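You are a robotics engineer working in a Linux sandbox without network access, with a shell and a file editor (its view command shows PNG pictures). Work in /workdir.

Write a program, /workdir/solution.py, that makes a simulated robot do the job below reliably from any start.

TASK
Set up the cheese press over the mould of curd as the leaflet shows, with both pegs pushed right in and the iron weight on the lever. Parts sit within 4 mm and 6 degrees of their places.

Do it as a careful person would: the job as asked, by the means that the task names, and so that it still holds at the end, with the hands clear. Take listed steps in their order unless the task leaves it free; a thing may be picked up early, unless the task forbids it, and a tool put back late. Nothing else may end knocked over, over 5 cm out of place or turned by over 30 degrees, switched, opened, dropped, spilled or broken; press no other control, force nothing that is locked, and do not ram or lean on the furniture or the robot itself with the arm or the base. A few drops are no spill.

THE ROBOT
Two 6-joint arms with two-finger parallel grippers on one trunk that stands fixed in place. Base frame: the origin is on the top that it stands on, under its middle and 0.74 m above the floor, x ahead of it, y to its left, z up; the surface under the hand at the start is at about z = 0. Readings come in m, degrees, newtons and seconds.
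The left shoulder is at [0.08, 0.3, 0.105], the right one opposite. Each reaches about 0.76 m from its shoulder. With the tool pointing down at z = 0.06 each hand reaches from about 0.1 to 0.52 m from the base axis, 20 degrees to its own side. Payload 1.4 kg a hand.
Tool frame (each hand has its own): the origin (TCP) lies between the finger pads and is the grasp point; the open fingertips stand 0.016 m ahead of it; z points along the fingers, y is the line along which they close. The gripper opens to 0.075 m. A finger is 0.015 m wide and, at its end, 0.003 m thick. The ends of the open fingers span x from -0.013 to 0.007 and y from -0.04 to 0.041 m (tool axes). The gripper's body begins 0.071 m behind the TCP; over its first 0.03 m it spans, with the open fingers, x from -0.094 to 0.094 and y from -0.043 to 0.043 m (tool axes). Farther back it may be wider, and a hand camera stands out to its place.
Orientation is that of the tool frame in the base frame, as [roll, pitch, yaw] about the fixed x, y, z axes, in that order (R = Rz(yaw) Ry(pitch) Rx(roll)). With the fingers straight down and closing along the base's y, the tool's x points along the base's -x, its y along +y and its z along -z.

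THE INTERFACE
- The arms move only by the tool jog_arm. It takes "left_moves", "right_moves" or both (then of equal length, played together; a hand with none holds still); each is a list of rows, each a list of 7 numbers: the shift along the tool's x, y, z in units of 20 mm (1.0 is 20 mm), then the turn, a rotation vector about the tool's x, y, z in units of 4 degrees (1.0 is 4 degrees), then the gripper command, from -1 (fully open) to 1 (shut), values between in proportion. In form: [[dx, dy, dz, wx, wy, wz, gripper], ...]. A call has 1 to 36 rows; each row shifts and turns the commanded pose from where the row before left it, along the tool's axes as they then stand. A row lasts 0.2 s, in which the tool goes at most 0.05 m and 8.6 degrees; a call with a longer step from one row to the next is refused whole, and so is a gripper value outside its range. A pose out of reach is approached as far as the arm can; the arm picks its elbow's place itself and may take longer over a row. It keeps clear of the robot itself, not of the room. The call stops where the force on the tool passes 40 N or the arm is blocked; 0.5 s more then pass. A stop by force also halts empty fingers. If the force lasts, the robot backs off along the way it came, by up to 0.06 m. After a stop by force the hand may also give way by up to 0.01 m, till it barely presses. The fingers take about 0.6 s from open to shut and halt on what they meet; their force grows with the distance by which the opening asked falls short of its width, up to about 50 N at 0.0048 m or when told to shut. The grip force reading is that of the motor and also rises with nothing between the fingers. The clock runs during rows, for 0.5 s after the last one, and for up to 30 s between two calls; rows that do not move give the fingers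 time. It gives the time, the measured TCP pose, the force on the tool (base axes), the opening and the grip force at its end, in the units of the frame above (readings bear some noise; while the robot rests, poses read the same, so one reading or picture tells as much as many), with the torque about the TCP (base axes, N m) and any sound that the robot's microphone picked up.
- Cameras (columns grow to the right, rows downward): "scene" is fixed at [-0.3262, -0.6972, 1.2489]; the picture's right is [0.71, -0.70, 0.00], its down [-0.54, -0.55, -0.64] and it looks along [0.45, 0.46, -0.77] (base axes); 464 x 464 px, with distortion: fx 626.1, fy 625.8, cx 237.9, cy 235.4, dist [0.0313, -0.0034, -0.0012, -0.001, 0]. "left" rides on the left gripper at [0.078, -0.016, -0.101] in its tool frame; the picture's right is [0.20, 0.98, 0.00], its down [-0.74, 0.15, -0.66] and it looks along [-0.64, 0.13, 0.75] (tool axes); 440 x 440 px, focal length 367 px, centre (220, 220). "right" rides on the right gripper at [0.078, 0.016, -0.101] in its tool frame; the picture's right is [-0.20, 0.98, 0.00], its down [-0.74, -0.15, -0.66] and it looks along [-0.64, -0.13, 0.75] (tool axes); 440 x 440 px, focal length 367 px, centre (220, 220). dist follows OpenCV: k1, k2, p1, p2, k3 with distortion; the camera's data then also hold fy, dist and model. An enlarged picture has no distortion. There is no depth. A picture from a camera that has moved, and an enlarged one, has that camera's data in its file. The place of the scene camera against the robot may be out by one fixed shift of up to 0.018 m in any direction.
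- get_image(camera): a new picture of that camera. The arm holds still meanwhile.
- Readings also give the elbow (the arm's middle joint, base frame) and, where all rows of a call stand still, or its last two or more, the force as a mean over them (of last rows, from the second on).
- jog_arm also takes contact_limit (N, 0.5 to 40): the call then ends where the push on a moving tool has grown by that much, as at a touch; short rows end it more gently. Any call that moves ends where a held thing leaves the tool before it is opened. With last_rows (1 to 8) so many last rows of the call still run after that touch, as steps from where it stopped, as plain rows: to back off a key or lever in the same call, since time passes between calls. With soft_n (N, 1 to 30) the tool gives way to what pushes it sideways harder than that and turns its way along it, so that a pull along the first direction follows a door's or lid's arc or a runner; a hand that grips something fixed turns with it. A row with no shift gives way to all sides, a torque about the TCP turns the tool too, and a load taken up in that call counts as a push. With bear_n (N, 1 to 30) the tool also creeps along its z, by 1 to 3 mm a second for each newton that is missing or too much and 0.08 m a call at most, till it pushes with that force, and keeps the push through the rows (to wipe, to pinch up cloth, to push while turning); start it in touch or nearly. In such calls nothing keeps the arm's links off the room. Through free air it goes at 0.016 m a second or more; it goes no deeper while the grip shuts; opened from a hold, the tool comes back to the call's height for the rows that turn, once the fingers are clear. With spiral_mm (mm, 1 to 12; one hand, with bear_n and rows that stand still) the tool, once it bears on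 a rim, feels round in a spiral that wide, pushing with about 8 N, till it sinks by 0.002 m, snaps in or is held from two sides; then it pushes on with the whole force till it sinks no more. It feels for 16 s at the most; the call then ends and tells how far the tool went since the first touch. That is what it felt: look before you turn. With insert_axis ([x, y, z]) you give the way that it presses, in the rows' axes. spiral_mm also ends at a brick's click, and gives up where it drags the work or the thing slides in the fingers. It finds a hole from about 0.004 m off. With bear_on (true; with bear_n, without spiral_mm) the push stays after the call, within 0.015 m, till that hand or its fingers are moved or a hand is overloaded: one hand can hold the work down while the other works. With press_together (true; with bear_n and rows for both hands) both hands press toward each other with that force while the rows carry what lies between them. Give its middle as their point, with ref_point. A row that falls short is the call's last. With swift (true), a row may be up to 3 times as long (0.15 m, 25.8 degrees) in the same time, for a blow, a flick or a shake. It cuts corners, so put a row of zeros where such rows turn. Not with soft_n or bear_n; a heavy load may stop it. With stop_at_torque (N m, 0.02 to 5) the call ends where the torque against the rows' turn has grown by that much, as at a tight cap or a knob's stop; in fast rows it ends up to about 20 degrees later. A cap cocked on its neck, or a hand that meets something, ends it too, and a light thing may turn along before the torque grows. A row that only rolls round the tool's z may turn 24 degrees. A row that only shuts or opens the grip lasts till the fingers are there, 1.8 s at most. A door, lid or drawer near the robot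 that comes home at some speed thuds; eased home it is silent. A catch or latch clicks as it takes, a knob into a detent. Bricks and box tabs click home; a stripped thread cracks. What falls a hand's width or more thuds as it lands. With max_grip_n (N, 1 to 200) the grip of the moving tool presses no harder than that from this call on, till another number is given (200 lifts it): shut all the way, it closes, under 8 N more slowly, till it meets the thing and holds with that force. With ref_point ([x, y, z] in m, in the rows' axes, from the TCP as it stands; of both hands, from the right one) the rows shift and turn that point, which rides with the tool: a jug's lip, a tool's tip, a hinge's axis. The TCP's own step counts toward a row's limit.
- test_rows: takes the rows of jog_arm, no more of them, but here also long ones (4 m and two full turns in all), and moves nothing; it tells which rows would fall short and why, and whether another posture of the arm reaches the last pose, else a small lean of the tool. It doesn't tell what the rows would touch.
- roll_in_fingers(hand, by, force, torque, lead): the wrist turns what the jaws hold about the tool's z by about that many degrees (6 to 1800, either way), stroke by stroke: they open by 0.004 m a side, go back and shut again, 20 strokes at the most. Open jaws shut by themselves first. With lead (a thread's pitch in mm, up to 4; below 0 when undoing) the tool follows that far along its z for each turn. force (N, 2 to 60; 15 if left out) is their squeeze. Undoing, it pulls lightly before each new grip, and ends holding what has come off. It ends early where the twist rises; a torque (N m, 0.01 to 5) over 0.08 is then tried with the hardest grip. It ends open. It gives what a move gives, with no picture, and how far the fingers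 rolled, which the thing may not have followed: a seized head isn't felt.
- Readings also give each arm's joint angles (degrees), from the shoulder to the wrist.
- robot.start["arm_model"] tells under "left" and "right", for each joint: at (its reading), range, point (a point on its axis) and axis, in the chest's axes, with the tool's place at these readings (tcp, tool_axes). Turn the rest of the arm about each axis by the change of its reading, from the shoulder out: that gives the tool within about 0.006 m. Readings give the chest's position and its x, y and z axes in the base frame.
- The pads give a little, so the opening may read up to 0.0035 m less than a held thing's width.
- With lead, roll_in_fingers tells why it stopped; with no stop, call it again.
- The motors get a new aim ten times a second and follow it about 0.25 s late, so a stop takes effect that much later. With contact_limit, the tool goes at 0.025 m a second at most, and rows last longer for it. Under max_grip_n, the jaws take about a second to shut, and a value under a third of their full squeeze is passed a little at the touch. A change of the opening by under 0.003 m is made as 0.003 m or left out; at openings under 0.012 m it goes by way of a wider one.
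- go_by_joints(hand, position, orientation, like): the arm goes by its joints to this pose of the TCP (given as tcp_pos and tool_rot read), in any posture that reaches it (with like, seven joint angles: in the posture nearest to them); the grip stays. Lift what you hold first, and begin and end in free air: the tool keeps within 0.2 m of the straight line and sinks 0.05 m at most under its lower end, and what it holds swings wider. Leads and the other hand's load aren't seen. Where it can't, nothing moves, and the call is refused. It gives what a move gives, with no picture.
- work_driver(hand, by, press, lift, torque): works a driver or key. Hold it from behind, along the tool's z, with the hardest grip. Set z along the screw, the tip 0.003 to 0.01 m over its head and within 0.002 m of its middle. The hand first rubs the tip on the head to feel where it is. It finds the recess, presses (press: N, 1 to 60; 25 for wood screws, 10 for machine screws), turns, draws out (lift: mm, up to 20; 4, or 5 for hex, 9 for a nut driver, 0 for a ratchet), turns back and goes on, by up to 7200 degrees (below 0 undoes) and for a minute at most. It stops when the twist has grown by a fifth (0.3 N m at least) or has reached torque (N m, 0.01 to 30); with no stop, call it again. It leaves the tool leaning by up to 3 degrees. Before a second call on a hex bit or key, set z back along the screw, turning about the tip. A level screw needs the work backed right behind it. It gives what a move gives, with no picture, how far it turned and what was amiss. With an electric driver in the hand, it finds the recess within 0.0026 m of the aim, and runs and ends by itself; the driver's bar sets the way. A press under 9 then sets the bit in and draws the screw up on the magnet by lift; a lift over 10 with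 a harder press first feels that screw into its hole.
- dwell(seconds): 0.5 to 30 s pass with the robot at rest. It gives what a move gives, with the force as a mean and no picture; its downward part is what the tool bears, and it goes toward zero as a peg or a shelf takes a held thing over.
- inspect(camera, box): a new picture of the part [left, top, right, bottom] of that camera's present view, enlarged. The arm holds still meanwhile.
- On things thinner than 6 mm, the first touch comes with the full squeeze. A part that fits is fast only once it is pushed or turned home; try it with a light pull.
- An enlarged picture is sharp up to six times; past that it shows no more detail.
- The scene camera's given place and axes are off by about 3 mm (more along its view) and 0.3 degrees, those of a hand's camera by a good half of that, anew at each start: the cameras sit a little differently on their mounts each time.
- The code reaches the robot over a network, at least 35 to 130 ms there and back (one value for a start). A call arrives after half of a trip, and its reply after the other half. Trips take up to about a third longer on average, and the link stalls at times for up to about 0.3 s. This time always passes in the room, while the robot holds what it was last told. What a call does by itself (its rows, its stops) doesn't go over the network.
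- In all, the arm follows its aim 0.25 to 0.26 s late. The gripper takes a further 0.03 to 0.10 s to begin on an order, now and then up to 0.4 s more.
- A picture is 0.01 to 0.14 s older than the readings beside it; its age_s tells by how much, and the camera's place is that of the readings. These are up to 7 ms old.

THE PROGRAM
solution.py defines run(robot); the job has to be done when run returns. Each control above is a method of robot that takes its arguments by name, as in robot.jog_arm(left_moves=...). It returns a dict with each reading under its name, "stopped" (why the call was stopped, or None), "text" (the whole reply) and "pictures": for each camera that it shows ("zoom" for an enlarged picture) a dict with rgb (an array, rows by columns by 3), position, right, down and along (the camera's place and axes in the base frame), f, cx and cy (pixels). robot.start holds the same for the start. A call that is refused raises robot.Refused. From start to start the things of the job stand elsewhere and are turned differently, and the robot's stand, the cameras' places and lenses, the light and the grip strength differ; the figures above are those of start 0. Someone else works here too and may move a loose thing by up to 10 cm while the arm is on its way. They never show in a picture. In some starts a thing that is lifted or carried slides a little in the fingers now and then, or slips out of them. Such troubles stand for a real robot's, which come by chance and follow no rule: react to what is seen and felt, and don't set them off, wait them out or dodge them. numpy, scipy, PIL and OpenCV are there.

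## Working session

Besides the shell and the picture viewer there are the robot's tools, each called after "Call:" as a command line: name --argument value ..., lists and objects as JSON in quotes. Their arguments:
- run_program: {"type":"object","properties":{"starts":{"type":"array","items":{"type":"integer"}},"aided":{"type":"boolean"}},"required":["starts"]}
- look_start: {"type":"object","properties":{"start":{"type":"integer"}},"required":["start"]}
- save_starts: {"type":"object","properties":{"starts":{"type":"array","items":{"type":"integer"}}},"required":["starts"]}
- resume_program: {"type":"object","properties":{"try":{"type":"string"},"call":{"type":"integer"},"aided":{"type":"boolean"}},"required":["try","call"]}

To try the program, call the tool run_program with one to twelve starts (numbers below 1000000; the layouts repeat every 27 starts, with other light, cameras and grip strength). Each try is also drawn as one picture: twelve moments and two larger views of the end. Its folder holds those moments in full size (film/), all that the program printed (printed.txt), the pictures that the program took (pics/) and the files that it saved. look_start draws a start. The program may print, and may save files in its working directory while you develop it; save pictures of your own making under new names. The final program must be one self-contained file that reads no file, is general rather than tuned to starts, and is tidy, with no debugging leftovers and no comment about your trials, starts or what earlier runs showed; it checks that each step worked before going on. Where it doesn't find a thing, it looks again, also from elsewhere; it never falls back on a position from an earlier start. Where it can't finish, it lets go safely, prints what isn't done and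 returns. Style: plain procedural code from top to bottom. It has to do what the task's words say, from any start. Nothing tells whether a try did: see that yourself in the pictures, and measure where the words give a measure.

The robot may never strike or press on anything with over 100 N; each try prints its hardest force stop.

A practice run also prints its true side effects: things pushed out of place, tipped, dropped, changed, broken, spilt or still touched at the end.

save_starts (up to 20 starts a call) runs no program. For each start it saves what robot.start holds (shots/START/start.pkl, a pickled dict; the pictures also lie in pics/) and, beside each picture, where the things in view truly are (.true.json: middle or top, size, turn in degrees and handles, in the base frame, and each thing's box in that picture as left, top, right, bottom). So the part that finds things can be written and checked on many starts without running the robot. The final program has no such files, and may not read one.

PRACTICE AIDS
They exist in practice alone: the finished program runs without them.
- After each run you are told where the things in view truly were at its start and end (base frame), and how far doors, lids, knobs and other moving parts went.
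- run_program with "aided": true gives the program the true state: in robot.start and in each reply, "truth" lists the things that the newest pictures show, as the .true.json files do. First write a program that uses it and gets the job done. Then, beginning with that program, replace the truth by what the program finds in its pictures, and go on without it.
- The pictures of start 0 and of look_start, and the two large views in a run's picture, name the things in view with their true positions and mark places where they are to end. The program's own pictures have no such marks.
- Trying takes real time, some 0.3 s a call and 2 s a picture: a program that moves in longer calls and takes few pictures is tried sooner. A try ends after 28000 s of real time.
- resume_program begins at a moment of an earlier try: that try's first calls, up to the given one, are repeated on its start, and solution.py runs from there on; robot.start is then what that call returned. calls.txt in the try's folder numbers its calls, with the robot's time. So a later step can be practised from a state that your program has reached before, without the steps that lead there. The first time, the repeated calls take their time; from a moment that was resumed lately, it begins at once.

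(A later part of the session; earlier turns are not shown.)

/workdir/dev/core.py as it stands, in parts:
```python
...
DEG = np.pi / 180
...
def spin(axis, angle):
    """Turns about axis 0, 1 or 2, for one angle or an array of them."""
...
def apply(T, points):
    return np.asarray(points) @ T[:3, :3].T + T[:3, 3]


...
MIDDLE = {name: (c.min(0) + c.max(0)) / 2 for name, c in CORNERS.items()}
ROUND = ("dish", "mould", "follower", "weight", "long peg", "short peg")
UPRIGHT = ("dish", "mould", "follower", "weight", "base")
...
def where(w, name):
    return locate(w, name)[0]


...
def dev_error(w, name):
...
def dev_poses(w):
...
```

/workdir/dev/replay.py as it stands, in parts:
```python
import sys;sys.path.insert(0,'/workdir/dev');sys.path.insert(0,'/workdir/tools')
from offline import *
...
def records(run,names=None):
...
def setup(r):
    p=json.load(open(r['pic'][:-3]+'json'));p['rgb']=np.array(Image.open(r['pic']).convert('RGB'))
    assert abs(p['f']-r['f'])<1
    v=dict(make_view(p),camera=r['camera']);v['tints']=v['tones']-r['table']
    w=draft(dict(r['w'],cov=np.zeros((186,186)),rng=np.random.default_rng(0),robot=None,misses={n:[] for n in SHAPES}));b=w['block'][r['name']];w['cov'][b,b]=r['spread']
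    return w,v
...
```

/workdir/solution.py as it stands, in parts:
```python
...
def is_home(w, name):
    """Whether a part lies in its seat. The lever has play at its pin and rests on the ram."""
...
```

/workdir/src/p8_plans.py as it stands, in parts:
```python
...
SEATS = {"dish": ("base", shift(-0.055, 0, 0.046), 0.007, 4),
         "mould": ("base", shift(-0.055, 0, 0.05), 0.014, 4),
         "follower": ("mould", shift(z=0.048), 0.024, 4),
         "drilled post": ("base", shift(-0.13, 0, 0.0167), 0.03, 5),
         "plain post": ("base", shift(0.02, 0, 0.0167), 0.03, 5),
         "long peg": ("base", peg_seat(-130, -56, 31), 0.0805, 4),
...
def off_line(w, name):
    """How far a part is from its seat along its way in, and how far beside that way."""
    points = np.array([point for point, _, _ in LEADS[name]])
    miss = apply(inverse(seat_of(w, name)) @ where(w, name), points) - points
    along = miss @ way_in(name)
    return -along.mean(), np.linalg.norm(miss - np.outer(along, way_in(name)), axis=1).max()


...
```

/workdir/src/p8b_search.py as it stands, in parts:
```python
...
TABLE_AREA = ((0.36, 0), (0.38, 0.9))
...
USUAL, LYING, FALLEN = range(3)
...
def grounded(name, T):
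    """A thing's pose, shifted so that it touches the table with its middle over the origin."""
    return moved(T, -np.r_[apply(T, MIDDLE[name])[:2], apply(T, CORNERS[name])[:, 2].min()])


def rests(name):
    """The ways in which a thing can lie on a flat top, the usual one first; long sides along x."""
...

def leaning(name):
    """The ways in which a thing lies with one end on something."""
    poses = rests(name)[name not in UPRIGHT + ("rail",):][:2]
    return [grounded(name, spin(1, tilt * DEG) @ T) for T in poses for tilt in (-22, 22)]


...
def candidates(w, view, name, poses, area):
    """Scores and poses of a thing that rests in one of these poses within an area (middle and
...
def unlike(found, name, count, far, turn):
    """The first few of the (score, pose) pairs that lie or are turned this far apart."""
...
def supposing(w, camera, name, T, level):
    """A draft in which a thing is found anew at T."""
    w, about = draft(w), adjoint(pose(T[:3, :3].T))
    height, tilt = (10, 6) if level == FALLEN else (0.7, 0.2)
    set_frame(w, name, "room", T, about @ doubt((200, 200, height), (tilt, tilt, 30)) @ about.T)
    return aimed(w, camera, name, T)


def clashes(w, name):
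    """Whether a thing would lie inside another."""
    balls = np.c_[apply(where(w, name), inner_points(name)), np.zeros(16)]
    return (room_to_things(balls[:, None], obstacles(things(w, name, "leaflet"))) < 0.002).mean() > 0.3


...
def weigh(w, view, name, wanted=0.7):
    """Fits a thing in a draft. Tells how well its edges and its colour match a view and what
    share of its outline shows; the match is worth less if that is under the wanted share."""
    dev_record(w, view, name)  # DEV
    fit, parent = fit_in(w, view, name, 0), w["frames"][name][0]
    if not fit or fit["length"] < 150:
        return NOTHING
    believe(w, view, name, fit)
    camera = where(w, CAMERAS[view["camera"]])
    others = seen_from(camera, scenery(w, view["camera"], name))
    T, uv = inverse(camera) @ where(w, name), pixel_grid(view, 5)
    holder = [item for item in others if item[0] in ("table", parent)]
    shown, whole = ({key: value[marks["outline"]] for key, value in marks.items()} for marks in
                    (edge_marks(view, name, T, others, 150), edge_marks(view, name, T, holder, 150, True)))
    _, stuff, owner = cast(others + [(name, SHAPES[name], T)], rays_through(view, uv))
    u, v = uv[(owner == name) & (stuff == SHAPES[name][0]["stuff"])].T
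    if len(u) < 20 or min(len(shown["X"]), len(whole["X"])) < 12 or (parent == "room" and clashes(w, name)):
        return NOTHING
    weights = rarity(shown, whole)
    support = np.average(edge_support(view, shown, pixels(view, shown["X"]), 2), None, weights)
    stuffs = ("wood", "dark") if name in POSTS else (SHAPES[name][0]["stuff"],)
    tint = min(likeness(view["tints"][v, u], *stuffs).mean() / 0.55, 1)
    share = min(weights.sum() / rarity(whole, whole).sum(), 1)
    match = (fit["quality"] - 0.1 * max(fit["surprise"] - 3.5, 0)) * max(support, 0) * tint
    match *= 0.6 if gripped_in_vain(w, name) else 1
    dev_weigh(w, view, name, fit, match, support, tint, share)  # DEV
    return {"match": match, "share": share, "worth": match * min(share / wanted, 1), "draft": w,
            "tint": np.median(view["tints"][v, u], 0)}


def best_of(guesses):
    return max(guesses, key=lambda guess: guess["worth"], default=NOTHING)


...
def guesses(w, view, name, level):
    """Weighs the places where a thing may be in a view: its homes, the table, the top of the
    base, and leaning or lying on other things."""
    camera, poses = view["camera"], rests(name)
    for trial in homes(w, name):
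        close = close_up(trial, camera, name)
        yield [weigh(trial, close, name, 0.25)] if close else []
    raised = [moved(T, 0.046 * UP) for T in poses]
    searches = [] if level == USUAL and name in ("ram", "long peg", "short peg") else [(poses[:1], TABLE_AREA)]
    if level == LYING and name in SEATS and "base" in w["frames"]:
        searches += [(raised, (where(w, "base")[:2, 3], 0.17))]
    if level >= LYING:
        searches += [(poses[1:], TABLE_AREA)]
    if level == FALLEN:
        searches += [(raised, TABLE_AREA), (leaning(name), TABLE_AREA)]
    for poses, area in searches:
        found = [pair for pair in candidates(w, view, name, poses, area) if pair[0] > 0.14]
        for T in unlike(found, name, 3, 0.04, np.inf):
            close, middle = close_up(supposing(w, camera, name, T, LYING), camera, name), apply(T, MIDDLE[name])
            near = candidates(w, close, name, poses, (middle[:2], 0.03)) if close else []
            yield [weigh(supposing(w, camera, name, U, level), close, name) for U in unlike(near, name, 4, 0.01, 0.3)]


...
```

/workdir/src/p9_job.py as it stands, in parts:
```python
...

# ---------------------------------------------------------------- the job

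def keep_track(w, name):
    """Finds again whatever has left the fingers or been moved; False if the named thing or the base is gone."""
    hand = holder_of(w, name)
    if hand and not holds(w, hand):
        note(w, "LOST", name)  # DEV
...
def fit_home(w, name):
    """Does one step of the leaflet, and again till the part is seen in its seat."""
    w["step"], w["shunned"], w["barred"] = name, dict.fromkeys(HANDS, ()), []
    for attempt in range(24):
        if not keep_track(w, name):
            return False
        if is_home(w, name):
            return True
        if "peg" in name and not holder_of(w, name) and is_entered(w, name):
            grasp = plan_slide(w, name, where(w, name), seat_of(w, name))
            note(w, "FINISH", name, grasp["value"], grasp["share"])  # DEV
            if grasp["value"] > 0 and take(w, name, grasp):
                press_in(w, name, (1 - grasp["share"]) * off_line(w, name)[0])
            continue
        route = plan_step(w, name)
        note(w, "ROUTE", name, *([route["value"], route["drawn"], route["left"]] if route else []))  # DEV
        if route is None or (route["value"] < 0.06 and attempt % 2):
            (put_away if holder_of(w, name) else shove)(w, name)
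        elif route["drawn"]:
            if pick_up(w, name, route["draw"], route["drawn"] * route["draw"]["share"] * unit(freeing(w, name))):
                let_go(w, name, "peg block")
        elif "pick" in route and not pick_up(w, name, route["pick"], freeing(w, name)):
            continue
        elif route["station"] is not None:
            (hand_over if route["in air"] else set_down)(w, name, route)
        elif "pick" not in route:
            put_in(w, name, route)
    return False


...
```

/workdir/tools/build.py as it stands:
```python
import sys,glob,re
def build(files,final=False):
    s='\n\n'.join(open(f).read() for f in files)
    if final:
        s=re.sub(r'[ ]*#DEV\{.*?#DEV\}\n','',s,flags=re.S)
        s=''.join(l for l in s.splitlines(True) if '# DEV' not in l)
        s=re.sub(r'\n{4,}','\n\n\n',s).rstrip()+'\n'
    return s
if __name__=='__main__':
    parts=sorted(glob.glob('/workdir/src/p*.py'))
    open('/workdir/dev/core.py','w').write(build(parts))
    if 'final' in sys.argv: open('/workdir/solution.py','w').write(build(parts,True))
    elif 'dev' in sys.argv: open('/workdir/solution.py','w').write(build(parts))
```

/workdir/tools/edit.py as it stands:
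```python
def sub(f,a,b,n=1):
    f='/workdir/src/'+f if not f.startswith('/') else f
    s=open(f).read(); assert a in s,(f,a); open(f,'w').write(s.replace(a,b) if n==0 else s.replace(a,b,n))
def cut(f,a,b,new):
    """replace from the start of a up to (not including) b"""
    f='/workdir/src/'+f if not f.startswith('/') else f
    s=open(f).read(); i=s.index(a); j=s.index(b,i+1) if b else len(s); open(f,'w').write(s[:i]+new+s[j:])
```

View /workdir/v/a.png

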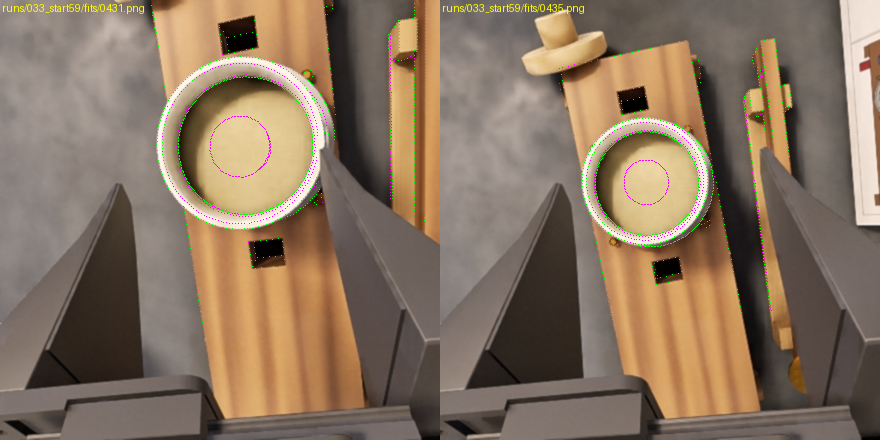

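```bash
cd /workdir && export OMP_NUM_THREADS=1 OPENBLAS_NUM_THREADS=1 && python3 - <<'E'
import sys; sys.path.insert(0,'/workdir/tools')
from edit import sub,cut
sub('p8b_search.py','''def leaning(name):
    """The ways in which a thing lies with one end on something."""
    poses = rests(name)[name not in UPRIGHT + ("rail",):][:2]
    return [grounded(name, spin(1, tilt * DEG) @ T) for T in poses for tilt in (-22, 22)]
''','''def leaning(name, pitches, rolls=()):
    """The ways in which a thing lies with one end or one side up on something."""
    poses = rests(name)[name not in UPRIGHT + ("rail",):][:2]
    tilts = [(1, pitch) for pitch in pitches] + [(0, roll) for roll in rolls if name not in ROUND]
    return [grounded(name, spin(axis, sign * tilt * DEG) @ T)
            for T in poses for axis, tilt in tilts for sign in (-1, 1)]
''')
sub('p8b_search.py','''        searches += [(raised, TABLE_AREA), (leaning(name), TABLE_AREA)]
''','''        searches += [(some, TABLE_AREA) for some in (raised, leaning(name, [22]), leaning(name, [45, 68], [30]))]
''')
sub('p8b_search.py','''    """Whether a thing would lie inside another."""
    balls =''','''    """Whether a thing would lie inside another, or deeper than its seat."""
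    parent = w["frames"][name][0]
    if parent != "room":
        return name in SEATS and parent == SEATS[name][0] and off_line(w, name)[0] < -0.007
    balls =''')
sub('p8b_search.py''','''< 12 or (parent == "room" and clashes(w, name)):''','''< 12 or clashes(w, name):''')
E
python3 tools/build.py dev; sed -n '/^SEATS/,/^def lead_doubt/p' src/p8_plans.py
cat > /tmp/t1.py <<'E'
import sys;sys.path.insert(0,'/workdir/dev')
from replay import *
import time
run,name,t0=sys.argv[1],sys.argv[2],int(sys.argv[3])
seen=set()
for r in records('/workdir/runs/'+run,[name]):
    if r['call']<t0 or r['pic'] in seen: continue
    w,v=setup(r)
    P=dev_poses(w)
    if name not in P: continue
    mid=apply(where(w,name),MIDDLE[name])
    if np.linalg.norm(mid-apply(P[name],MIDDLE[name]))>0.05: continue
    seen.add(r['pic'])
    if len(seen)%int(sys.argv[4]): continue
    out=[]
    for poses in (rests(name)[1:],leaning(name,[22]),leaning(name,[45,68],[30])):
        t=time.time()
        near=candidates(w,v,name,poses,(mid[:2],0.03))
        g=best_of([core.weigh(supposing(w,v['camera'],name,U,FALLEN),v,name) for U in unlike(near,name,4,0.01,0.3)])
        out.append('%.2f %s %.0fs'%(g['worth'],dev_error(g['draft'],name) if g['worth'] else '',time.time()-t))
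    print(r['call'],v['camera'],' | '.join(out),flush=True)
E
python3 /tmp/t1.py 033_start59 follower 320 4
```

```text
SEATS = {"dish": ("base", shift(-0.055, 0, 0.046), 0.007, 4),
         "mould": ("base", shift(-0.055, 0, 0.05), 0.014, 4),
         "follower": ("mould", shift(z=0.048), 0.024, 4),
         "drilled post": ("base", shift(-0.13, 0, 0.0167), 0.03, 5),
         "plain post": ("base", shift(0.02, 0, 0.0167), 0.03, 5),
         "long peg": ("base", peg_seat(-130, -56, 31), 0.0805, 4),
         "rail": ("base", shift(-0.055, 0, 0.1649), 0.09, 4),
         "ram": ("rail", shift(z=-0.0289), 0.0444, 4),
         "lever": ("drilled post", shift(z=0.2161) @ inverse(PIVOT), 0.033, 3),
         "short peg": ("drilled post", peg_seat(0, -14.9, 216.1), 0.0385, 2.5),
         "weight": ("lever", shift(0.1388, 0, 0.036), 0.027, 3)}
POSTS = ("drilled post", "plain post")
HALF_WAY = 0.05

# For each part: the points of it that go in first, what they meet, and how much to picture.
LEADS = {"dish": [((0, 0, 0), "base", 0.07)],
         "mould": [((0, 0, 0.01), "dish", 0.06)],
         "follower": [((0, 0, 0), "mould", 0.05)],
         "drilled post": [((0, 0, 0), "base", 0.04)],
         "plain post": [((0, 0, 0), "base", 0.04)],
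         "long peg": [((0, 0, 0.075), "base", 0.04)],
         "rail": [((-0.075, 0, 0), "drilled post", 0.04), ((0.075, 0, 0), "plain post", 0.04)],
         "ram": [((0, 0, 0), "rail", 0.035)],
         "lever": [((-0.132, 0, 0.011), "drilled post", 0.04), ((0.018, 0, 0.011), "plain post", 0.04)],
         "short peg": [((0, 0, 0.03), "drilled post", 0.035)],
         "weight": [((0, 0, 0.005), "lever", 0.045)]}


def way_in(name):
    return UP if "peg" in name else -UP


def seat_of(w, name):
    """Where a part belongs, in the room; the rail and the lever go by the posts' tops."""
    anchor, T = SEATS[name][:2]
    if name == "mould" == w["step"] and os.path.exists("/workdir/dev/OFFSET"):  # DEV
        T = T @ shift(0.002, -0.002)  # DEV
    if name not in ("rail", "lever"):
        return where(w, anchor) @ T
    base = where(w, "base")
    a, b = (apply(inverse(base) @ where(w, post), (0, 0, 0.2161)) for post in POSTS)
    heading = spin(2, np.arctan2(b[1] - a[1], b[0] - a[0]))
    if name == "rail":
        return base @ shift(*(a + b)[:2] / 2, T[2, 3]) @ heading
    return base @ shift(*a) @ heading @ inverse(PIVOT)


def before_seat(w, name, left):
    """The pose of a part with this much of its way in still to go."""
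    return seat_of(w, name) @ shift(*-way_in(name) * left)


def off_line(w, name):
    """How far a part is from its seat along its way in, and how far beside that way."""
    points = np.array([point for point, _, _ in LEADS[name]])
    miss = apply(inverse(seat_of(w, name)) @ where(w, name), points) - points
    along = miss @ way_in(name)
    return -along.mean(), np.linalg.norm(miss - np.outer(along, way_in(name)), axis=1).max()


def lead_doubt(w, name, point, meets, slack=0.7):
340 scene 0.06 WRONG 23mm 122d 1s | 0.32 WRONG 10mm 59d 1s | 0.42 WRONG 9mm 83d 3s
362 right 0.04 WRONG 25mm 107d 2s | 0.05 WRONG 28mm 88d 6s | 0.45 WRONG 3mm 82d 13s
398 right 0.14 WRONG 24mm 99d 2s | 0.05 WRONG 3mm 53d 6s | 0.46 WRONG 4mm 82d 11s
507 scene 0.05 WRONG 23mm 138d 1s | 0.32 WRONG 13mm 59d 2s | 0.29 WRONG 9mm 82d 3s
540 left 0.21 WRONG 12mm 96d 2s | 0.32 WRONG 14mm 96d 8s | 0.19 WRONG 12mm 53d 14s
549 left 0.08 WRONG 20mm 105d 2s | 0.11 WRONG 28mm 104d 4s | 0.45 WRONG 3mm 82d 8s
583 right 0.09 WRONG 27mm 99d 2s | 0.04 WRONG 18mm 118d 6s | 0.47 WRONG 5mm 82d 13s
628 left 0.39 WRONG 18mm 98d 3s | 0.07 WRONG 18mm 121d 8s | 0.17 WRONG 9mm 131d 16s
639 left 0.08 WRONG 34mm 102d 1s | 0.06 WRONG 21mm 100d 3s | 0.19 WRONG 4mm 83d 6s
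661 right 0.19 WRONG 23mm 98d 2s | 0.05 WRONG 5mm 62d 6s | 0.45 WRONG 4mm 82d 13s
701 left 0.12 WRONG 14mm 98d 3s | 0.12 WRONG 12mm 135d 9s | 0.23 WRONG 5mm 82d 17s
725 right 0.06 WRONG 20mm 125d 2s | 0.07 WRONG 11mm 150d 7s | 0.40 WRONG 4mm 82d 13s
745 left 0.18 WRONG 18mm 97d 2s | 0.17 WRONG 19mm 98d 8s | 0.48 WRONG 5mm 82d 14s
761 right 0.02 WRONG 15mm 141d 2s | 0.05 WRONG 6mm 125d 6s | 0.34 WRONG 5mm 82d 10s
791 left 0.13 WRONG 37mm 103d 2s | 0.28 WRONG 17mm 97d 4s | 0.10 WRONG 21mm 128d 9s
804 left 0.11 WRONG 20mm 96d 1s | 0.10 WRONG 32mm 97d 3s | 0.44 WRONG 4mm 82d 6s
```

```bash
cd /workdir && for d in runs/02[6-9]_* runs/030*; do echo "${d#runs/} L=$(grep -a -c ' LOST ' $d/log.txt) $(tail -1 $d/printed.txt | cut -c1-40)"; done
```

```text
026_start16 L=0 The press is set up.
026_start19 L=0 The press is set up.
026_start20 L=1 Not done: mould
026_start23 L=1 The press is set up.
026_start5 L=0 Not done: long peg, rail, ram, lever, sh
026_start9 L=0 The press is set up.
027_start1 L=0 The press is set up.
027_start2 L=0 The press is set up.
027_start20 L=1 The press is set up.
027_start25 L=0 Not done: long peg, rail, ram, lever, sh
027_start26 L=0 Not done: drilled post, rail, short peg,
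027_start5 L=3 The press is set up.
028_start25 L=2 The press is set up.
028_start34 L=1 Not done: drilled post, plain post, long
028_start35 L=0 The press is set up.
028_start39 L=0 The press is set up.
028_start53 L=0 The press is set up.
028_start57 L=2 The press is set up.
029_start14 L=0 Not done: follower, drilled post, plain 
029_start15 L=0 The press is set up.
029_start17 L=1 The press is set up.
029_start18 L=0 The press is set up.
029_start21 L=0 The press is set up.
029_start34 L=1 The press is set up.
030_start14 L=0 The press is set up.
030_start22 L=0 The press is set up.
030_start24 L=1 The press is set up.
030_start60 L=2 The press is set up.
030_start61 L=0 Not done: drilled post, plain post, long
030_start62 L=0 The press is set up.
```

```bash
cd /workdir && awk '$1+0>425 && $1+0<720' runs/033_start74/log.txt | grep -a -v "BAD\|weigh \|   fit \|confirm\|path \|arrived\|overlook\|at grasp\|lift" | grep -a -v "TRUTH [^d]\|TRUTH dish" | cut -c1-7,14-120 | head -90
```

```text
 427.2 ROUTE drilled post 3.6 0 0
 427.2 PUT IN drilled post right [-0.   0.9 -0.5] [ 42.4  15.9  87.5  28.7  50.  -30.3]
 442.9 line up drilled post [35.   1.3] 1.62
 442.9 watch left ['base', 'drilled post'] 40 1.62 [0.8 0.8 0.8]
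 454.7 line up drilled post [38.1  3.2] 0.84
 454.7 watch left ['base', 'drilled post'] 40 0.84 [0.5 0.5 0.5]
 465.7 line up drilled post [36.9  0.4] 0.57
 465.7 drive [36.9  0.4] 0.1 0.0 [-0.2 -0.6  0.1] 0.0
 466.9 drive [31.9  1.7] -0.4 0.0 [-0.2 -0.5  0.5] 0.1
 468.2 drive [29.1  3.8] -0.3 0.0 [-0.2 -0.7  0.4] 0.7
 469.2 drive [28.8  4. ] 1.0 0.0 [-0.3 -0.5 -1. ] 1.0
 470.4 drive [28.5  3.8] 1.2 0.0 [-0.3 -1.6 -1.1] 1.0
 471.4 drive [28.5  2.9] 1.7 0.0 [-0.5 -1.5 -1.6] 0.7
 472.4 drive [28.3  2.5] 2.0 0.0 [-0.5 -1.6 -1.9] 0.6
 473.5 drive [28.3  2.5] 2.7 0.0 [-0.6 -1.1 -2.6] 0.5
 474.5 drive [28.3  1.9] 3.5 0.0 [-0.6 -0.5 -3.4] 0.5
 475.5 drive [28.1  1.8] 3.6 0.0 [-0.6 -0.8 -3.5] 0.6
 476.5 drive [27.7  1.6] 3.9 0.0 [-0.5 -0.5 -3.8] 0.4
 477.5 drive [27.6  1.7] 4.0 0.0 [-0.3  0.  -3.9] 0.4
 478.5 drive [27.4  2.1] 3.9 0.0 [ 0.   0.1 -3.8] 0.4
 479.5 drive [27.3  2.4] 4.5 0.0 [ 0.3  0.6 -4.5] 0.6
 480.5 drive [27.2  3.5] 6.0 0.0 [ 0.4  1.2 -5.9] 0.8
 480.5 CAUGHT drilled post
 484.4 line up drilled post [42.7  1.7] 1.02
 484.4 watch left ['base', 'drilled post'] 40 1.02 [0.7 0.7 0.7]
 495.4 line up drilled post [37.4  1.6] 0.68
 495.4 watch left ['base', 'drilled post'] 40 0.68 [0.5 0.5 0.5]
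 506.9 line up drilled post [40.9  3.2] 0.61
 506.9 watch left ['base', 'drilled post'] 40 0.61 [0.5 0.5 0.5]
 516.6 line up drilled post [39.6  4. ] 0.53
 520.3 line up drilled post [33.6  5.7] 0.58
 520.3 TRUTH drilled post [-127.1   -3.8  169. ] 91.0 1 [0.05, 0.289] believed [-127.8   -3.1  169.2]
 520.3 ROUTE drilled post 0.55 0 0
 520.3 HAND OVER drilled post right [ 574.3 -115.4  360.1]
 533.9 TAKE drilled post left [-4.5  0.  92.7] [ 0.1 -1.  -0.2] 0
 552.7 closed 35.7 60.3
 559.5 ROUTE drilled post 2.61 0 0
 559.5 PUT IN drilled post left [ 0.  -1.  -0.2] [  9.2  -3.2 139.5  -8.2  13.5 -36.3]
 575.8 line up drilled post [41.8  1.3] 1.74
 575.8 watch right ['base', 'drilled post'] 40 1.74 [1. 1. 1.]
 587.2 line up drilled post [36.9  0.1] 0.72
 587.2 watch right ['base', 'drilled post'] 40 0.72 [0.5 0.6 0.6]
 597.3 line up drilled post [38.  1.] 0.65
 597.3 watch right ['base', 'drilled post'] 40 0.65 [0.6 0.6 0.6]
 609.0 line up drilled post [36.8  2.3] 0.65
 609.0 watch right ['base', 'drilled post'] 40 0.65 [0.5 0.5 0.5]
 621.1 line up drilled post [40.1  1.5] 0.54
 621.1 drive [40.1  1.5] -0.5 0.0 [-0.3  1.3  0.5] 0.4
 622.3 drive [37.7  1.7] -0.4 0.0 [-0.1  0.3  0.4] 0.3
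 623.3 drive [32.8  1.4] 0.9 0.2 [-0.1 -0.  -0.9] 0.3
 624.6 drive [28.3  2.8] -0.2 0.2 [ 0.7 -0.1  0.2] 0.6
 625.8 drive [28.1  4.8] 2.0 0.2 [-0.3 -0.1 -2. ] 1.4
 626.8 drive [28.1  3.7] 1.7 0.2 [-0.5  1.2 -1.7] 1.3
 627.8 drive [28.   3.7] 2.8 0.2 [-0.9  1.1 -2.8] 1.2
 628.9 drive [28.1  3.2] 3.4 0.2 [-0.8  0.2 -3.4] 1.1
 629.9 drive [28.   3.1] 4.4 0.2 [-1.2  0.9 -4.4] 0.7
 630.9 drive [27.6  2.7] 4.7 0.2 [-0.9  0.3 -4.7] 1.5
 632.1 drive [27.7  3. ] 4.9 0.2 [-0.8  1.2 -4.9] 0.8
 633.1 drive [27.6  3. ] 6.2 0.2 [-1.4  1.4 -6.2] 0.8
 633.1 CAUGHT drilled post
 637.2 line up drilled post [44.9  3.6] 1.75
 637.2 watch right ['base', 'drilled post'] 40 1.75 [0.9 0.9 1. ]
 649.1 line up drilled post [37.2  1.7] 0.61
 649.1 watch right ['base', 'drilled post'] 40 0.61 [0.5 0.5 0.5]
 657.3 line up drilled post [37.9  0.6] 0.57
 657.3 drive [37.9  0.6] -0.7 0.2 [-0.7  0.4  0.7] 0.4
 658.6 drive [37.8  1.6] 0.4 0.4 [-0.1 -1.2 -0.4] 0.8
 659.6 drive [31.2  0.4] 1.3 0.8 [-0.4 -0.7 -1.3] 0.2
 660.8 drive [28.5  2.7] 0.9 0.8 [ 0.3 -1.  -0.9] 0.7
 661.8 drive [28.1  3.9] 1.2 0.8 [ 0.3 -0.8 -1.3] 1.3
 662.8 drive [27.8  3.5] 3.0 0.8 [-0.5 -0.2 -3. ] 1.2
 663.8 drive [28.   3.4] 4.2 0.8 [-0.9  0.5 -4.2] 1.3
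 664.8 drive [27.6  3.2] 5.2 0.8 [-1.3  0.6 -5.2] 1.4
 665.9 drive [27.3  2.5] 4.9 0.8 [-1.5  1.6 -4.9] 0.6
 666.9 drive [27.3  2.3] 4.5 0.8 [-0.9  0.7 -4.6] 0.6
 667.9 drive [27.1  2.3] 4.1 0.8 [-0.2 -0.1 -4.1] 0.6
 669.1 drive [27.1  3.1] 5.0 0.8 [ 0.3 -1.3 -5. ] 1.1
 670.1 drive [27.1  3.1] 6.1 0.8 [-0.1 -0.7 -6.1] 1.1
 670.1 CAUGHT drilled post
 674.3 line up drilled post [43.9  2.2] 1.69
 674.3 watch right ['base', 'drilled post'] 40 1.69 [0.9 0.9 0.9]
 682.9 line up drilled post [36.4  1.6] 0.56
 685.7 line up drilled post [38.4  0.4] 0.56
 685.7 drive [38.4  0.4] -0.4 0.8 [0.3 0.4 0.4] 0.2
 687.0 drive [37.1  2. ] 0.2 0.2 [-0.3  0.9 -0.2] 0.4
 687.8 drive [36.1  1.1] 1.3 0.8 [-1.1  1.3 -1.3] 0.3
 688.8 drive [31.8  1. ] 1.2 1.2 [-1.2  0.6 -1.2] 0.4
 690.1 drive [25.6  1.1] -0.2 1.2 [ 0.2 -0.8  0.1] 1.2
 691.3 drive [25.1  1.7] 1.9 1.2 [ 0.1 -0.5 -1.9] 0.6
 692.3 drive [24.5  1.6] 3.2 1.2 [-0.  -0.9 -3.2] 0.5
```

```bash
cd /workdir && awk '$1+0>1400 && $1+0<1560' runs/033_start74/log.txt | grep -a -v "BAD\|weigh \|   fit \|confirm\|path \|arrived\|overlook\|at grasp\|lift" | grep -a -v "TRUTH [^r]" | cut -c1-7,14-120 | head -60
```

```text
1401.8 closed 17.0 60.0
1408.3 ROUTE ram 4.0 0 0
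1408.3 PUT IN ram right [ 0.9  0.1 -0.5] [ 62.    6.3  94.1  37.2 139.   37.4]
1423.3 line up ram [53.3  1.1] 1.01
1423.3 watch left ['rail', 'ram'] 16 1.01 [0.8 0.9 0.9]
1433.3 line up ram [51.7  1.2] 0.79
1433.3 watch left ['rail', 'ram'] 22 0.79 [0.6 0.6 0.6]
1445.6 line up ram [53.1  0.4] 0.59
1445.6 drive [53.1  0.4] 0.8 0.0 [-0.   0.5 -0.5] 0.2
1447.1 drive [47.   0.6] 0.4 0.4 [ 0.1  0.6 -0.2] 0.6
1448.3 drive [41.8  0.5] 0.5 0.4 [ 0.4  0.8 -0.3] 0.3
1449.5 drive [35.3  0.1] 0.9 0.4 [ 0.2  0.7 -0.7] 0.2
1449.5 drive [35.4  0.2] 0.9 0.4 [ 0.2  0.7 -0.7] 0.7
1451.0 drive [32.   1.2] 1.6 0.4 [ 0.5  0.7 -1.5] 0.6
1452.2 drive [26.   0.9] 1.9 0.4 [ 0.4  0.8 -1.8] 0.3
1453.5 drive [16.7  0.4] 1.3 0.4 [ 0.4  1.2 -1.2] 0.3
1454.9 drive [-0.5  1.6] 0.1 0.4 [-0.6  0.5 -0.1] 0.1
1454.9 driven [1.8 1.8]
1460.9 EXAMINE ram [2.8 4.4] 0.65
1460.9 EXAMINE ram [2.8 4.4] 0.65
1460.9 EXAMINE ram [2.8 4.4] 0.65
1460.9 EXAMINE ram [2.8 4.4] 0.65
1460.9 RESULT ram [-4.2 -1.2  2.8  0.1  0.4  1.8] False
1460.9 TRUTH rail [-55.  -0. 173.] 92.0 180 [0.165, 0.181] believed [-54.7   0.1 173.2]
1460.9 TRUTH ram [-55.  -0. 179.] -86.0 0 [0.136, 0.222] believed [-58.6  -1.1 182.3]
1460.9 ROUTE ram 2.0 0 0
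1460.9 TAKE ram left [-0.  -4.1 68.9] [ 0.9  0.1 -0.5] 0
1495.4 closed 17.0 59.8
1502.4 ROUTE ram 4.0 0 0
1502.4 PUT IN ram left [ 0.9  0.  -0.5] [ 62.2   0.7  97.6  40.2 140.6  49.9]
1507.9 line up ram [55.4  1.3] 1.09
1507.9 watch right ['rail', 'ram'] 40 1.09 [0.8 0.8 0.9]
1518.9 line up ram [51.7  0.7] 0.58
1518.9 drive [51.7  0.7] -0.4 0.0 [-0.5  0.4  0.6] 0.2
1520.2 drive [48.1  1.5] -0.5 0.0 [ 0.1 -0.2  0.7] 0.2
1521.4 drive [43.6  1.1] 0.3 0.0 [ 0.2  0.  -0.1] 0.6
1522.6 drive [39.1  1.1] 0.9 0.0 [ 0.7 -0.4 -0.6] 0.2
1523.7 drive [34.9  0.8] 0.7 0.0 [ 0.8 -0.3 -0.5] 0.1
1523.7 drive [34.9  0.9] 0.7 0.0 [ 0.8 -0.3 -0.5] 0.1
1525.0 drive [30.4  0.4] -0.5 0.0 [-0.6  0.2  0.6] 0.2
1526.2 drive [24.5  1.4] -0.2 0.0 [-0.5  0.2  0.4] 0.4
1527.4 drive [15.6  1.5] -0.3 0.0 [-0.  -0.2  0.5] 0.5
1528.8 drive [3.3 0.7] 0.4 0.0 [ 0.5 -0.3 -0.3] 0.3
1529.8 drive [-0.3  0.8] 0.6 0.0 [ 0.5 -0.3 -0.6] 0.1
1529.8 driven [-0.3  0.8]
1535.8 RESULT ram [ 0.6  0.  -0.5  0.1  0.   0.1] True
1535.8 TRUTH rail [-54.   -0.1 173. ] 91.0 180 [0.165, 0.181] believed [-54.7   0.1 173.2]
1535.8 TRUTH ram [-54.   -0.1 179. ] -88.0 0 [0.136, 0.222] believed [-54.1   0.1 179. ]
1535.8 ROUTE lever 0.63 0 0
1535.8 TAKE lever right [61.2  0.  24.9] [ 0.   0.6 -0.8] 0
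```

```bash
cd /workdir && export OMP_NUM_THREADS=1 OPENBLAS_NUM_THREADS=1 && cat src/p1_geometry.py; grep -n '"reply"' src/p[5-9]*.py | head
```

```text
import itertools

import cv2
import numpy as np
from scipy.spatial.transform import Rotation

MM = 0.001
DEG = np.pi / 180
UP = np.array([0.0, 0.0, 1.0])
HANDS = ("left", "right")
OTHER = {"left": "right", "right": "left"}


# ---------------------------------------------------------------- poses

def pose(turn=np.eye(3), place=(0, 0, 0)):
    T = np.eye(4)
    T[:3, :3], T[:3, 3] = turn, place
    return T


def shift(x=0.0, y=0.0, z=0.0):
    return pose(place=(x, y, z))


def spin(axis, angle):
    """Turns about axis 0, 1 or 2, for one angle or an array of them."""
    i, j = (axis + 1) % 3, (axis + 2) % 3
    T = np.zeros(np.shape(angle) + (4, 4))
    T[..., axis, axis] = T[..., 3, 3] = 1
    T[..., i, i] = T[..., j, j] = np.cos(angle)
    T[..., j, i] = np.sin(angle)
    T[..., i, j] = -T[..., j, i]
    return T


def inverse(T):
    back = np.array(T)
    back[..., :3, :3] = np.swapaxes(T[..., :3, :3], -1, -2)
    back[..., :3, 3:] = -back[..., :3, :3] @ T[..., :3, 3:]
    return back


def moved(T, by):
    """The pose or poses T, shifted along the room's axes."""
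    return T + np.insert(by, 3, 0, -1)[..., None] * [0, 0, 0, 1]


def apply(T, points):
    return np.asarray(points) @ T[:3, :3].T + T[:3, 3]


def unit(v):
    v = np.asarray(v, float)
    return v / np.maximum(np.linalg.norm(v, axis=-1, keepdims=True), 1e-12)


def axes(z, y, place=(0, 0, 0)):
    """The frame with this z axis and its y axis nearest to the given one."""
    z = unit(z)
    y = unit(y - z * np.dot(y, z))
    return pose(np.stack([np.cross(y, z), y, z], 1), place)


def from_twist(t):
    return pose(Rotation.from_rotvec(t[3:]).as_matrix(), t[:3])


def to_twist(T):
    return np.r_[T[:3, 3], Rotation.from_matrix(T[:3, :3]).as_rotvec()]


def adjoint(T):
    A = np.kron(np.eye(2), T[:3, :3])
    A[:3, 3:] = np.cross(T[:3, 3], T[:3, :3].T).T
    return A


def gap(A, B):
    """The distance and the angle between two poses."""
    t = to_twist(inverse(A) @ B)
    return np.linalg.norm(t[:3]), np.linalg.norm(t[3:])


def between(A, B, share):
    return A @ from_twist(share * to_twist(inverse(A) @ B))


# ---------------------------------------------------------------- the arms

SIDE = {"left": 1.0, "right": -1.0}
UPPER_ARM, FOREARM, WRIST = 0.264, 0.25225, 0.074
CRANK = 13.76 * DEG
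TOOL = np.array([0.044, 0.0, 0.1663])
LOW = np.array([-148, -88, 24, -88, 2, -118]) * DEG
HIGH = np.array([173, 118, 175, 88, 178, 118]) * DEG
OPEN = 0.075
STIFFNESS = np.array([80, 80, 80, 10, 10, 10])
FRICTION = np.array([0.17, 0.38, 0.45, 0.33, 0.34, 0.3]) * DEG


def shoulder(hand):
    return np.array([0.06, 0.3 * SIDE[hand], 0.105])


def links(hand, q):
    """The frames of the six links and of the tool, for one posture or many."""
    s = SIDE[hand]
    q = np.moveaxis(np.asarray(q), -1, 0)
    steps = (shift(*shoulder(hand)) @ spin(2, -s * q[0]),
             shift(x=0.02) @ spin(1, q[1]),
             shift(z=UPPER_ARM) @ spin(1, q[2]),
             shift(-FOREARM * np.sin(CRANK), 0, FOREARM * np.cos(CRANK)) @ spin(1, q[3]),
             shift(z=WRIST) @ spin(0, -s * (q[4] - np.pi / 2)),
             spin(2, -s * q[5]),
             shift(*TOOL))
    return list(itertools.accumulate(steps, np.matmul))


def tool_pose(hand, q):
    return links(hand, q)[-1]


def joints_for(hand, T):
    """Joint angles for one tool pose or many; NaN where it is out of reach."""
    s = SIDE[hand]
    x, y, z = np.moveaxis(T[..., :3, 3] - T[..., :3, :3] @ TOOL - shoulder(hand), -1, 0)
    bearing = np.arctan2(y, x)
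    L = spin(2, -bearing) @ T
    pitch = (np.arctan2(L[..., 0, 2], L[..., 2, 2]) + 1.0) % (2 * np.pi) - 1.0
    L = spin(1, -pitch) @ L
    swing = np.arctan2(-L[..., 1, 2], L[..., 2, 2])
    L = spin(0, -swing) @ L
    roll = np.arctan2(L[..., 1, 0], L[..., 0, 0])
    out = np.hypot(x, y) - 0.02 - WRIST * np.sin(pitch)
    up = z - WRIST * np.cos(pitch)
    c = (out ** 2 + up ** 2 - UPPER_ARM ** 2 - FOREARM ** 2) / (2 * UPPER_ARM * FOREARM)
    bend = np.arccos(np.where((abs(c) <= 1) & (np.hypot(x, y) > 0.05), c, np.nan))
    lean = np.arctan2(out, up) - np.arctan2(FOREARM * np.sin(bend), UPPER_ARM + FOREARM * c)
    elbow = bend + CRANK
    return np.stack([-s * bearing, lean, elbow, pitch - lean - elbow,
                     np.pi / 2 - s * swing, -s * roll], -1)


def joint_lines(hand, frames):
    """The directions of the six joints' axes and a point on each."""
    s = SIDE[hand]
    ways = [sign * F[..., :3, axis] for F, axis, sign in
            zip(frames, (2, 1, 1, 1, 0, 2), (-s, 1, 1, 1, -s, -s))]
    return np.stack(ways, -2), np.stack([F[..., :3, 3] for F in frames[:6]], -2)


def torques(hand, frames, point, force):
    """The joint torques of a force (room axes) at a point (tool axes)."""
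    ways, pivots = joint_lines(hand, frames)
    at = frames[-1][..., :3, :] @ np.r_[point, 1]
    return (np.cross(at[..., None, :] - pivots, force) * ways).sum(-1)


def joint_room(q):
    """How far the joints are from their nearest end, and the wrist from standing over the shoulder."""
    out = np.sin(np.cumsum(q[..., 1:4], -1) - [0, CRANK, 0]) @ [UPPER_ARM, FOREARM, WRIST]
    return np.nan_to_num(np.minimum(np.minimum(q - LOW, HIGH - q).min(-1), 4 * (out - 0.025)), nan=-1.0)


# ---------------------------------------------------------------- convex solids

def loft(rings, stuff=None, cuts=(), at=np.eye(4), smooth=False):
    """A convex solid through a stack of outlines, less the solids in cuts."""
    V = apply(at, np.array(rings, float) * MM)
    nxt = np.roll(V, -1, 1)
    sides = unit(np.cross(nxt[1:] - V[:-1], V[1:] - nxt[:-1]))
    caps = unit(np.cross(V[[0, -1]], nxt[[0, -1]]).sum(1)) * [[-1], [1]]
    normals = np.vstack([sides.reshape(-1, 3), caps])
    anchors = np.vstack([V[:-1].reshape(-1, 3), V[[0, -1], 0]])
    faces = np.concatenate([np.broadcast_to(caps[0], V[:1].shape), sides,
                            np.broadcast_to(caps[1], V[:1].shape)])
    around = np.stack([V, nxt, faces[:-1], faces[1:]], 2).reshape(-1, 4, 3)
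    along = np.stack([V[:-1], V[1:], np.roll(sides, 1, 1), sides], 2).reshape(-1, 4, 3)
    own = np.reshape(rings, (-1, 3)) * MM
    low, high = own.min(0), own.max(0)
    frame = at @ shift(*(low + high) / 2)
    return {"normals": normals, "offsets": (normals * anchors).sum(1), "stuff": stuff,
            "edges": np.vstack([around, along]), "cuts": cuts, "corners": V.reshape(-1, 3),
            "frame": frame, "middle": frame[:3, 3], "half": (high - low) / 2, "round": smooth}


def block(x, y, levels, *rest, **more):
    """A stack of rectangles (z, length, width) about (x, y); all in mm."""
    signs = ((-1, -1), (1, -1), (1, 1), (-1, 1))
    return loft([[(x + i * a / 2, y + j * b / 2, z) for i, j in signs] for z, a, b in levels],
                *rest, **more)


def box(x, y, z0, z1, length, width, *rest, **more):
    return block(x, y, [(z0, length, width), (z1, length, width)], *rest, **more)


def lathe(x, y, levels, *rest, **more):
    """A stack of circles (z, diameter) about (x, y); all in mm."""
    count = 40 if levels[0][1] > 40 else 16
    turn = np.arange(count) * 2 * np.pi / count
    scale = 1 / (1 + np.cos(np.pi / count))
    return loft([[(x + d * scale * np.cos(a), y + d * scale * np.sin(a), z) for a in turn]
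                 for z, d in levels], *rest, smooth=True, **more)


def bore(x, z, length, diameter):
    """A round hole along y."""
    return lathe(0, 0, [(-length / 2, diameter), (length / 2, diameter)],
                 at=shift(x * MM, 0, z * MM) @ spin(0, -np.pi / 2))


def crossing(solid, origin, rays):
    """Where rays from one origin enter and leave a convex solid."""
    slope = rays @ solid["normals"].T
    slope[abs(slope) < 1e-12] = 1e-12
    t = (solid["offsets"] - solid["normals"] @ origin) / slope
    return np.where(slope < 0, t, -np.inf).max(1), np.where(slope > 0, t, np.inf).min(1)


def first_hit(solid, origin, rays):
    enter, leave = crossing(solid, origin, rays)
    for cut in solid["cuts"]:
        a, b = crossing(cut, origin, rays)
        enter = np.where((a < enter + 1e-5) & (b > enter), b, enter)
    return np.where((enter < leave - 1e-5) & (enter > 0), enter, np.inf)
src/p5_belief.py:165:    w["reply"] = reply
src/p9_job.py:103:    note(w, "closed", w["width"][hand] / MM, w["reply"][hand + "_grip_force"])  # DEV
```

```bash
cd /workdir && export OMP_NUM_THREADS=1 OPENBLAS_NUM_THREADS=1 && python3 - <<'E'
import sys; sys.path.insert(0,'/workdir/tools')
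from edit import sub,cut
sub('p9_job.py','''# ---------------------------------------------------------------- the job

''','''# ---------------------------------------------------------------- the job

LAST_ATTEMPT_S = 5400


''')
sub('p9_job.py','''        if is_home(w, name):
            return True
        if "peg" in name and not holder_of''','''        if is_home(w, name) or w["reply"]["clock"] > LAST_ATTEMPT_S:
            return is_home(w, name)
        if "peg" in name and not holder_of''')
E
python3 tools/build.py final; python3 tools/lint.py solution.py; wc solution.py; head -24 solution.py; grep -n -i "dev\b\|dev_\|note(\|truth\|pickle\|open(\|__import__\|os\.\|sys\.\|start [0-9]\|trial\b" solution.py | cut -c1-140; awk 'length>120' solution.py | wc -l; sed -n '/^def new_world/,/^def [a-z]*(/p' solution.py | head -40; sed -n '/^def take_in/,/^$/p' solution.py
```

```text
undefined send refusal
undefined run trouble
unused: ['run']
  2979  18130 137287 solution.py
import itertools

import cv2
import numpy as np
from scipy.spatial.transform import Rotation

MM = 0.001
DEG = np.pi / 180
UP = np.array([0.0, 0.0, 1.0])
HANDS = ("left", "right")
OTHER = {"left": "right", "right": "left"}


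# ---------------------------------------------------------------- poses

def pose(turn=np.eye(3), place=(0, 0, 0)):
    T = np.eye(4)
    T[:3, :3], T[:3, 3] = turn, place
    return T


def shift(x=0.0, y=0.0, z=0.0):
    return pose(place=(x, y, z))

1168:        trial = rows_for(w, hand, aims[::-(len(aims) // 36 + 1)][::-1], split=False)[0]
1169:        if would_fall_short(w, hand, trial):
2181:    for trial in homes(w, name):
2182:        close = close_up(trial, camera, name)
2183:        yield [weigh(trial, close, name, 0.25)] if close else []
2268:    rivals = [turned_round(trial, name) for trial in drafts if name in RIVALS]
2269:    guess, rival = (best_of([weigh(trial, view, name) for trial in some]) for some in (drafts, rivals))
2271:        trial = draft(w)
2272:        loosen(trial, name, wobble(w, name, 4))
2273:        freer = weigh(trial, view, name)
3
def new_world(robot):
    start = robot.start
    sizes = {hand + " arm": len(ARM_DOUBT) for hand in HANDS}
    sizes.update({name: 6 for name in (*HANDS, *CAMERAS.values(), *SHAPES)})
    ends = np.cumsum(list(sizes.values()))
    w = {"robot": robot, "rng": np.random.default_rng(0), "frames": {},
         "block": {name: slice(end - n, end) for (name, n), end in zip(sizes.items(), ends)},
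         "cov": np.zeros((ends[-1], ends[-1])), "lens": start["pictures"], "done": [],
         "floor": 0.0, "span": (-1, 1), "astray": set(), "gripped": set(), "step": None, "barred": [],
         "tints": {}, "faith": {}, "lead": {}, "hints": [], "hinted": 0, "misses": {name: [] for name in SHAPES}}
    for key, value in (("errors", np.zeros(len(ARM_DOUBT))), ("load", (0.0, np.zeros(3))), ("held", None),
                       ("grasp", None), ("shunned", ()), ("opening", OPEN), ("width", OPEN),
                       ("bias", np.zeros(6)), ("drag", 0.0)):
        w[key] = dict.fromkeys(HANDS, value)
    w["q"] = {hand: read_joints(start, hand) for hand in HANDS}
    w["aim"] = dict(w["q"])
    set_frame(w, "scene", "room", camera_pose(start["pictures"]["scene"]), doubt(9, 0.3))
    for hand in HANDS:
        block = w["block"][hand + " arm"]
        w["cov"][block, block] = ARM_DOUBT
        set_frame(w, hand, hand + " arm", np.eye(4), PLAY)
        mount = inverse(read_pose(start, hand)) @ camera_pose(start["pictures"][hand])
        set_frame(w, CAMERAS[hand], hand, mount, doubt(1.6, 0.2))
    return w


def set_frame(w, name, parent, T, spread, slope=None):
    """Hangs a pose on a parent; slope tells how it depends on what was known before."""
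    block, cov = w["block"][name], w["cov"]
    slope = np.zeros((6, len(cov))) if slope is None else slope
    cross = slope @ cov
    cross[:, block] = cross @ slope.T + spread
    cov[block], cov[:, block] = cross, cross.T
    w["frames"][name] = (parent, T)


def loosen(w, name, spread):
def take_in(w, reply):
    """Notes the readings of a reply; an arm's play changes as it moves."""
    w["reply"] = reply
    for hand in HANDS:
        q = read_joints(reply, hand)
        keep = np.exp(-np.linalg.norm((q - w["q"][hand]) * LEVERS) / 0.08)
        parent, T = w["frames"][hand]
        slope = np.zeros((6, len(w["cov"])))
        slope[:, w["block"][hand]] = keep * np.eye(6)
        set_frame(w, hand, parent, from_twist(keep * to_twist(T)), (1 - keep ** 2) * PLAY, slope)
        w["q"][hand], w["width"][hand] = q, reply[hand + "_grip_width"]
    return reply
```

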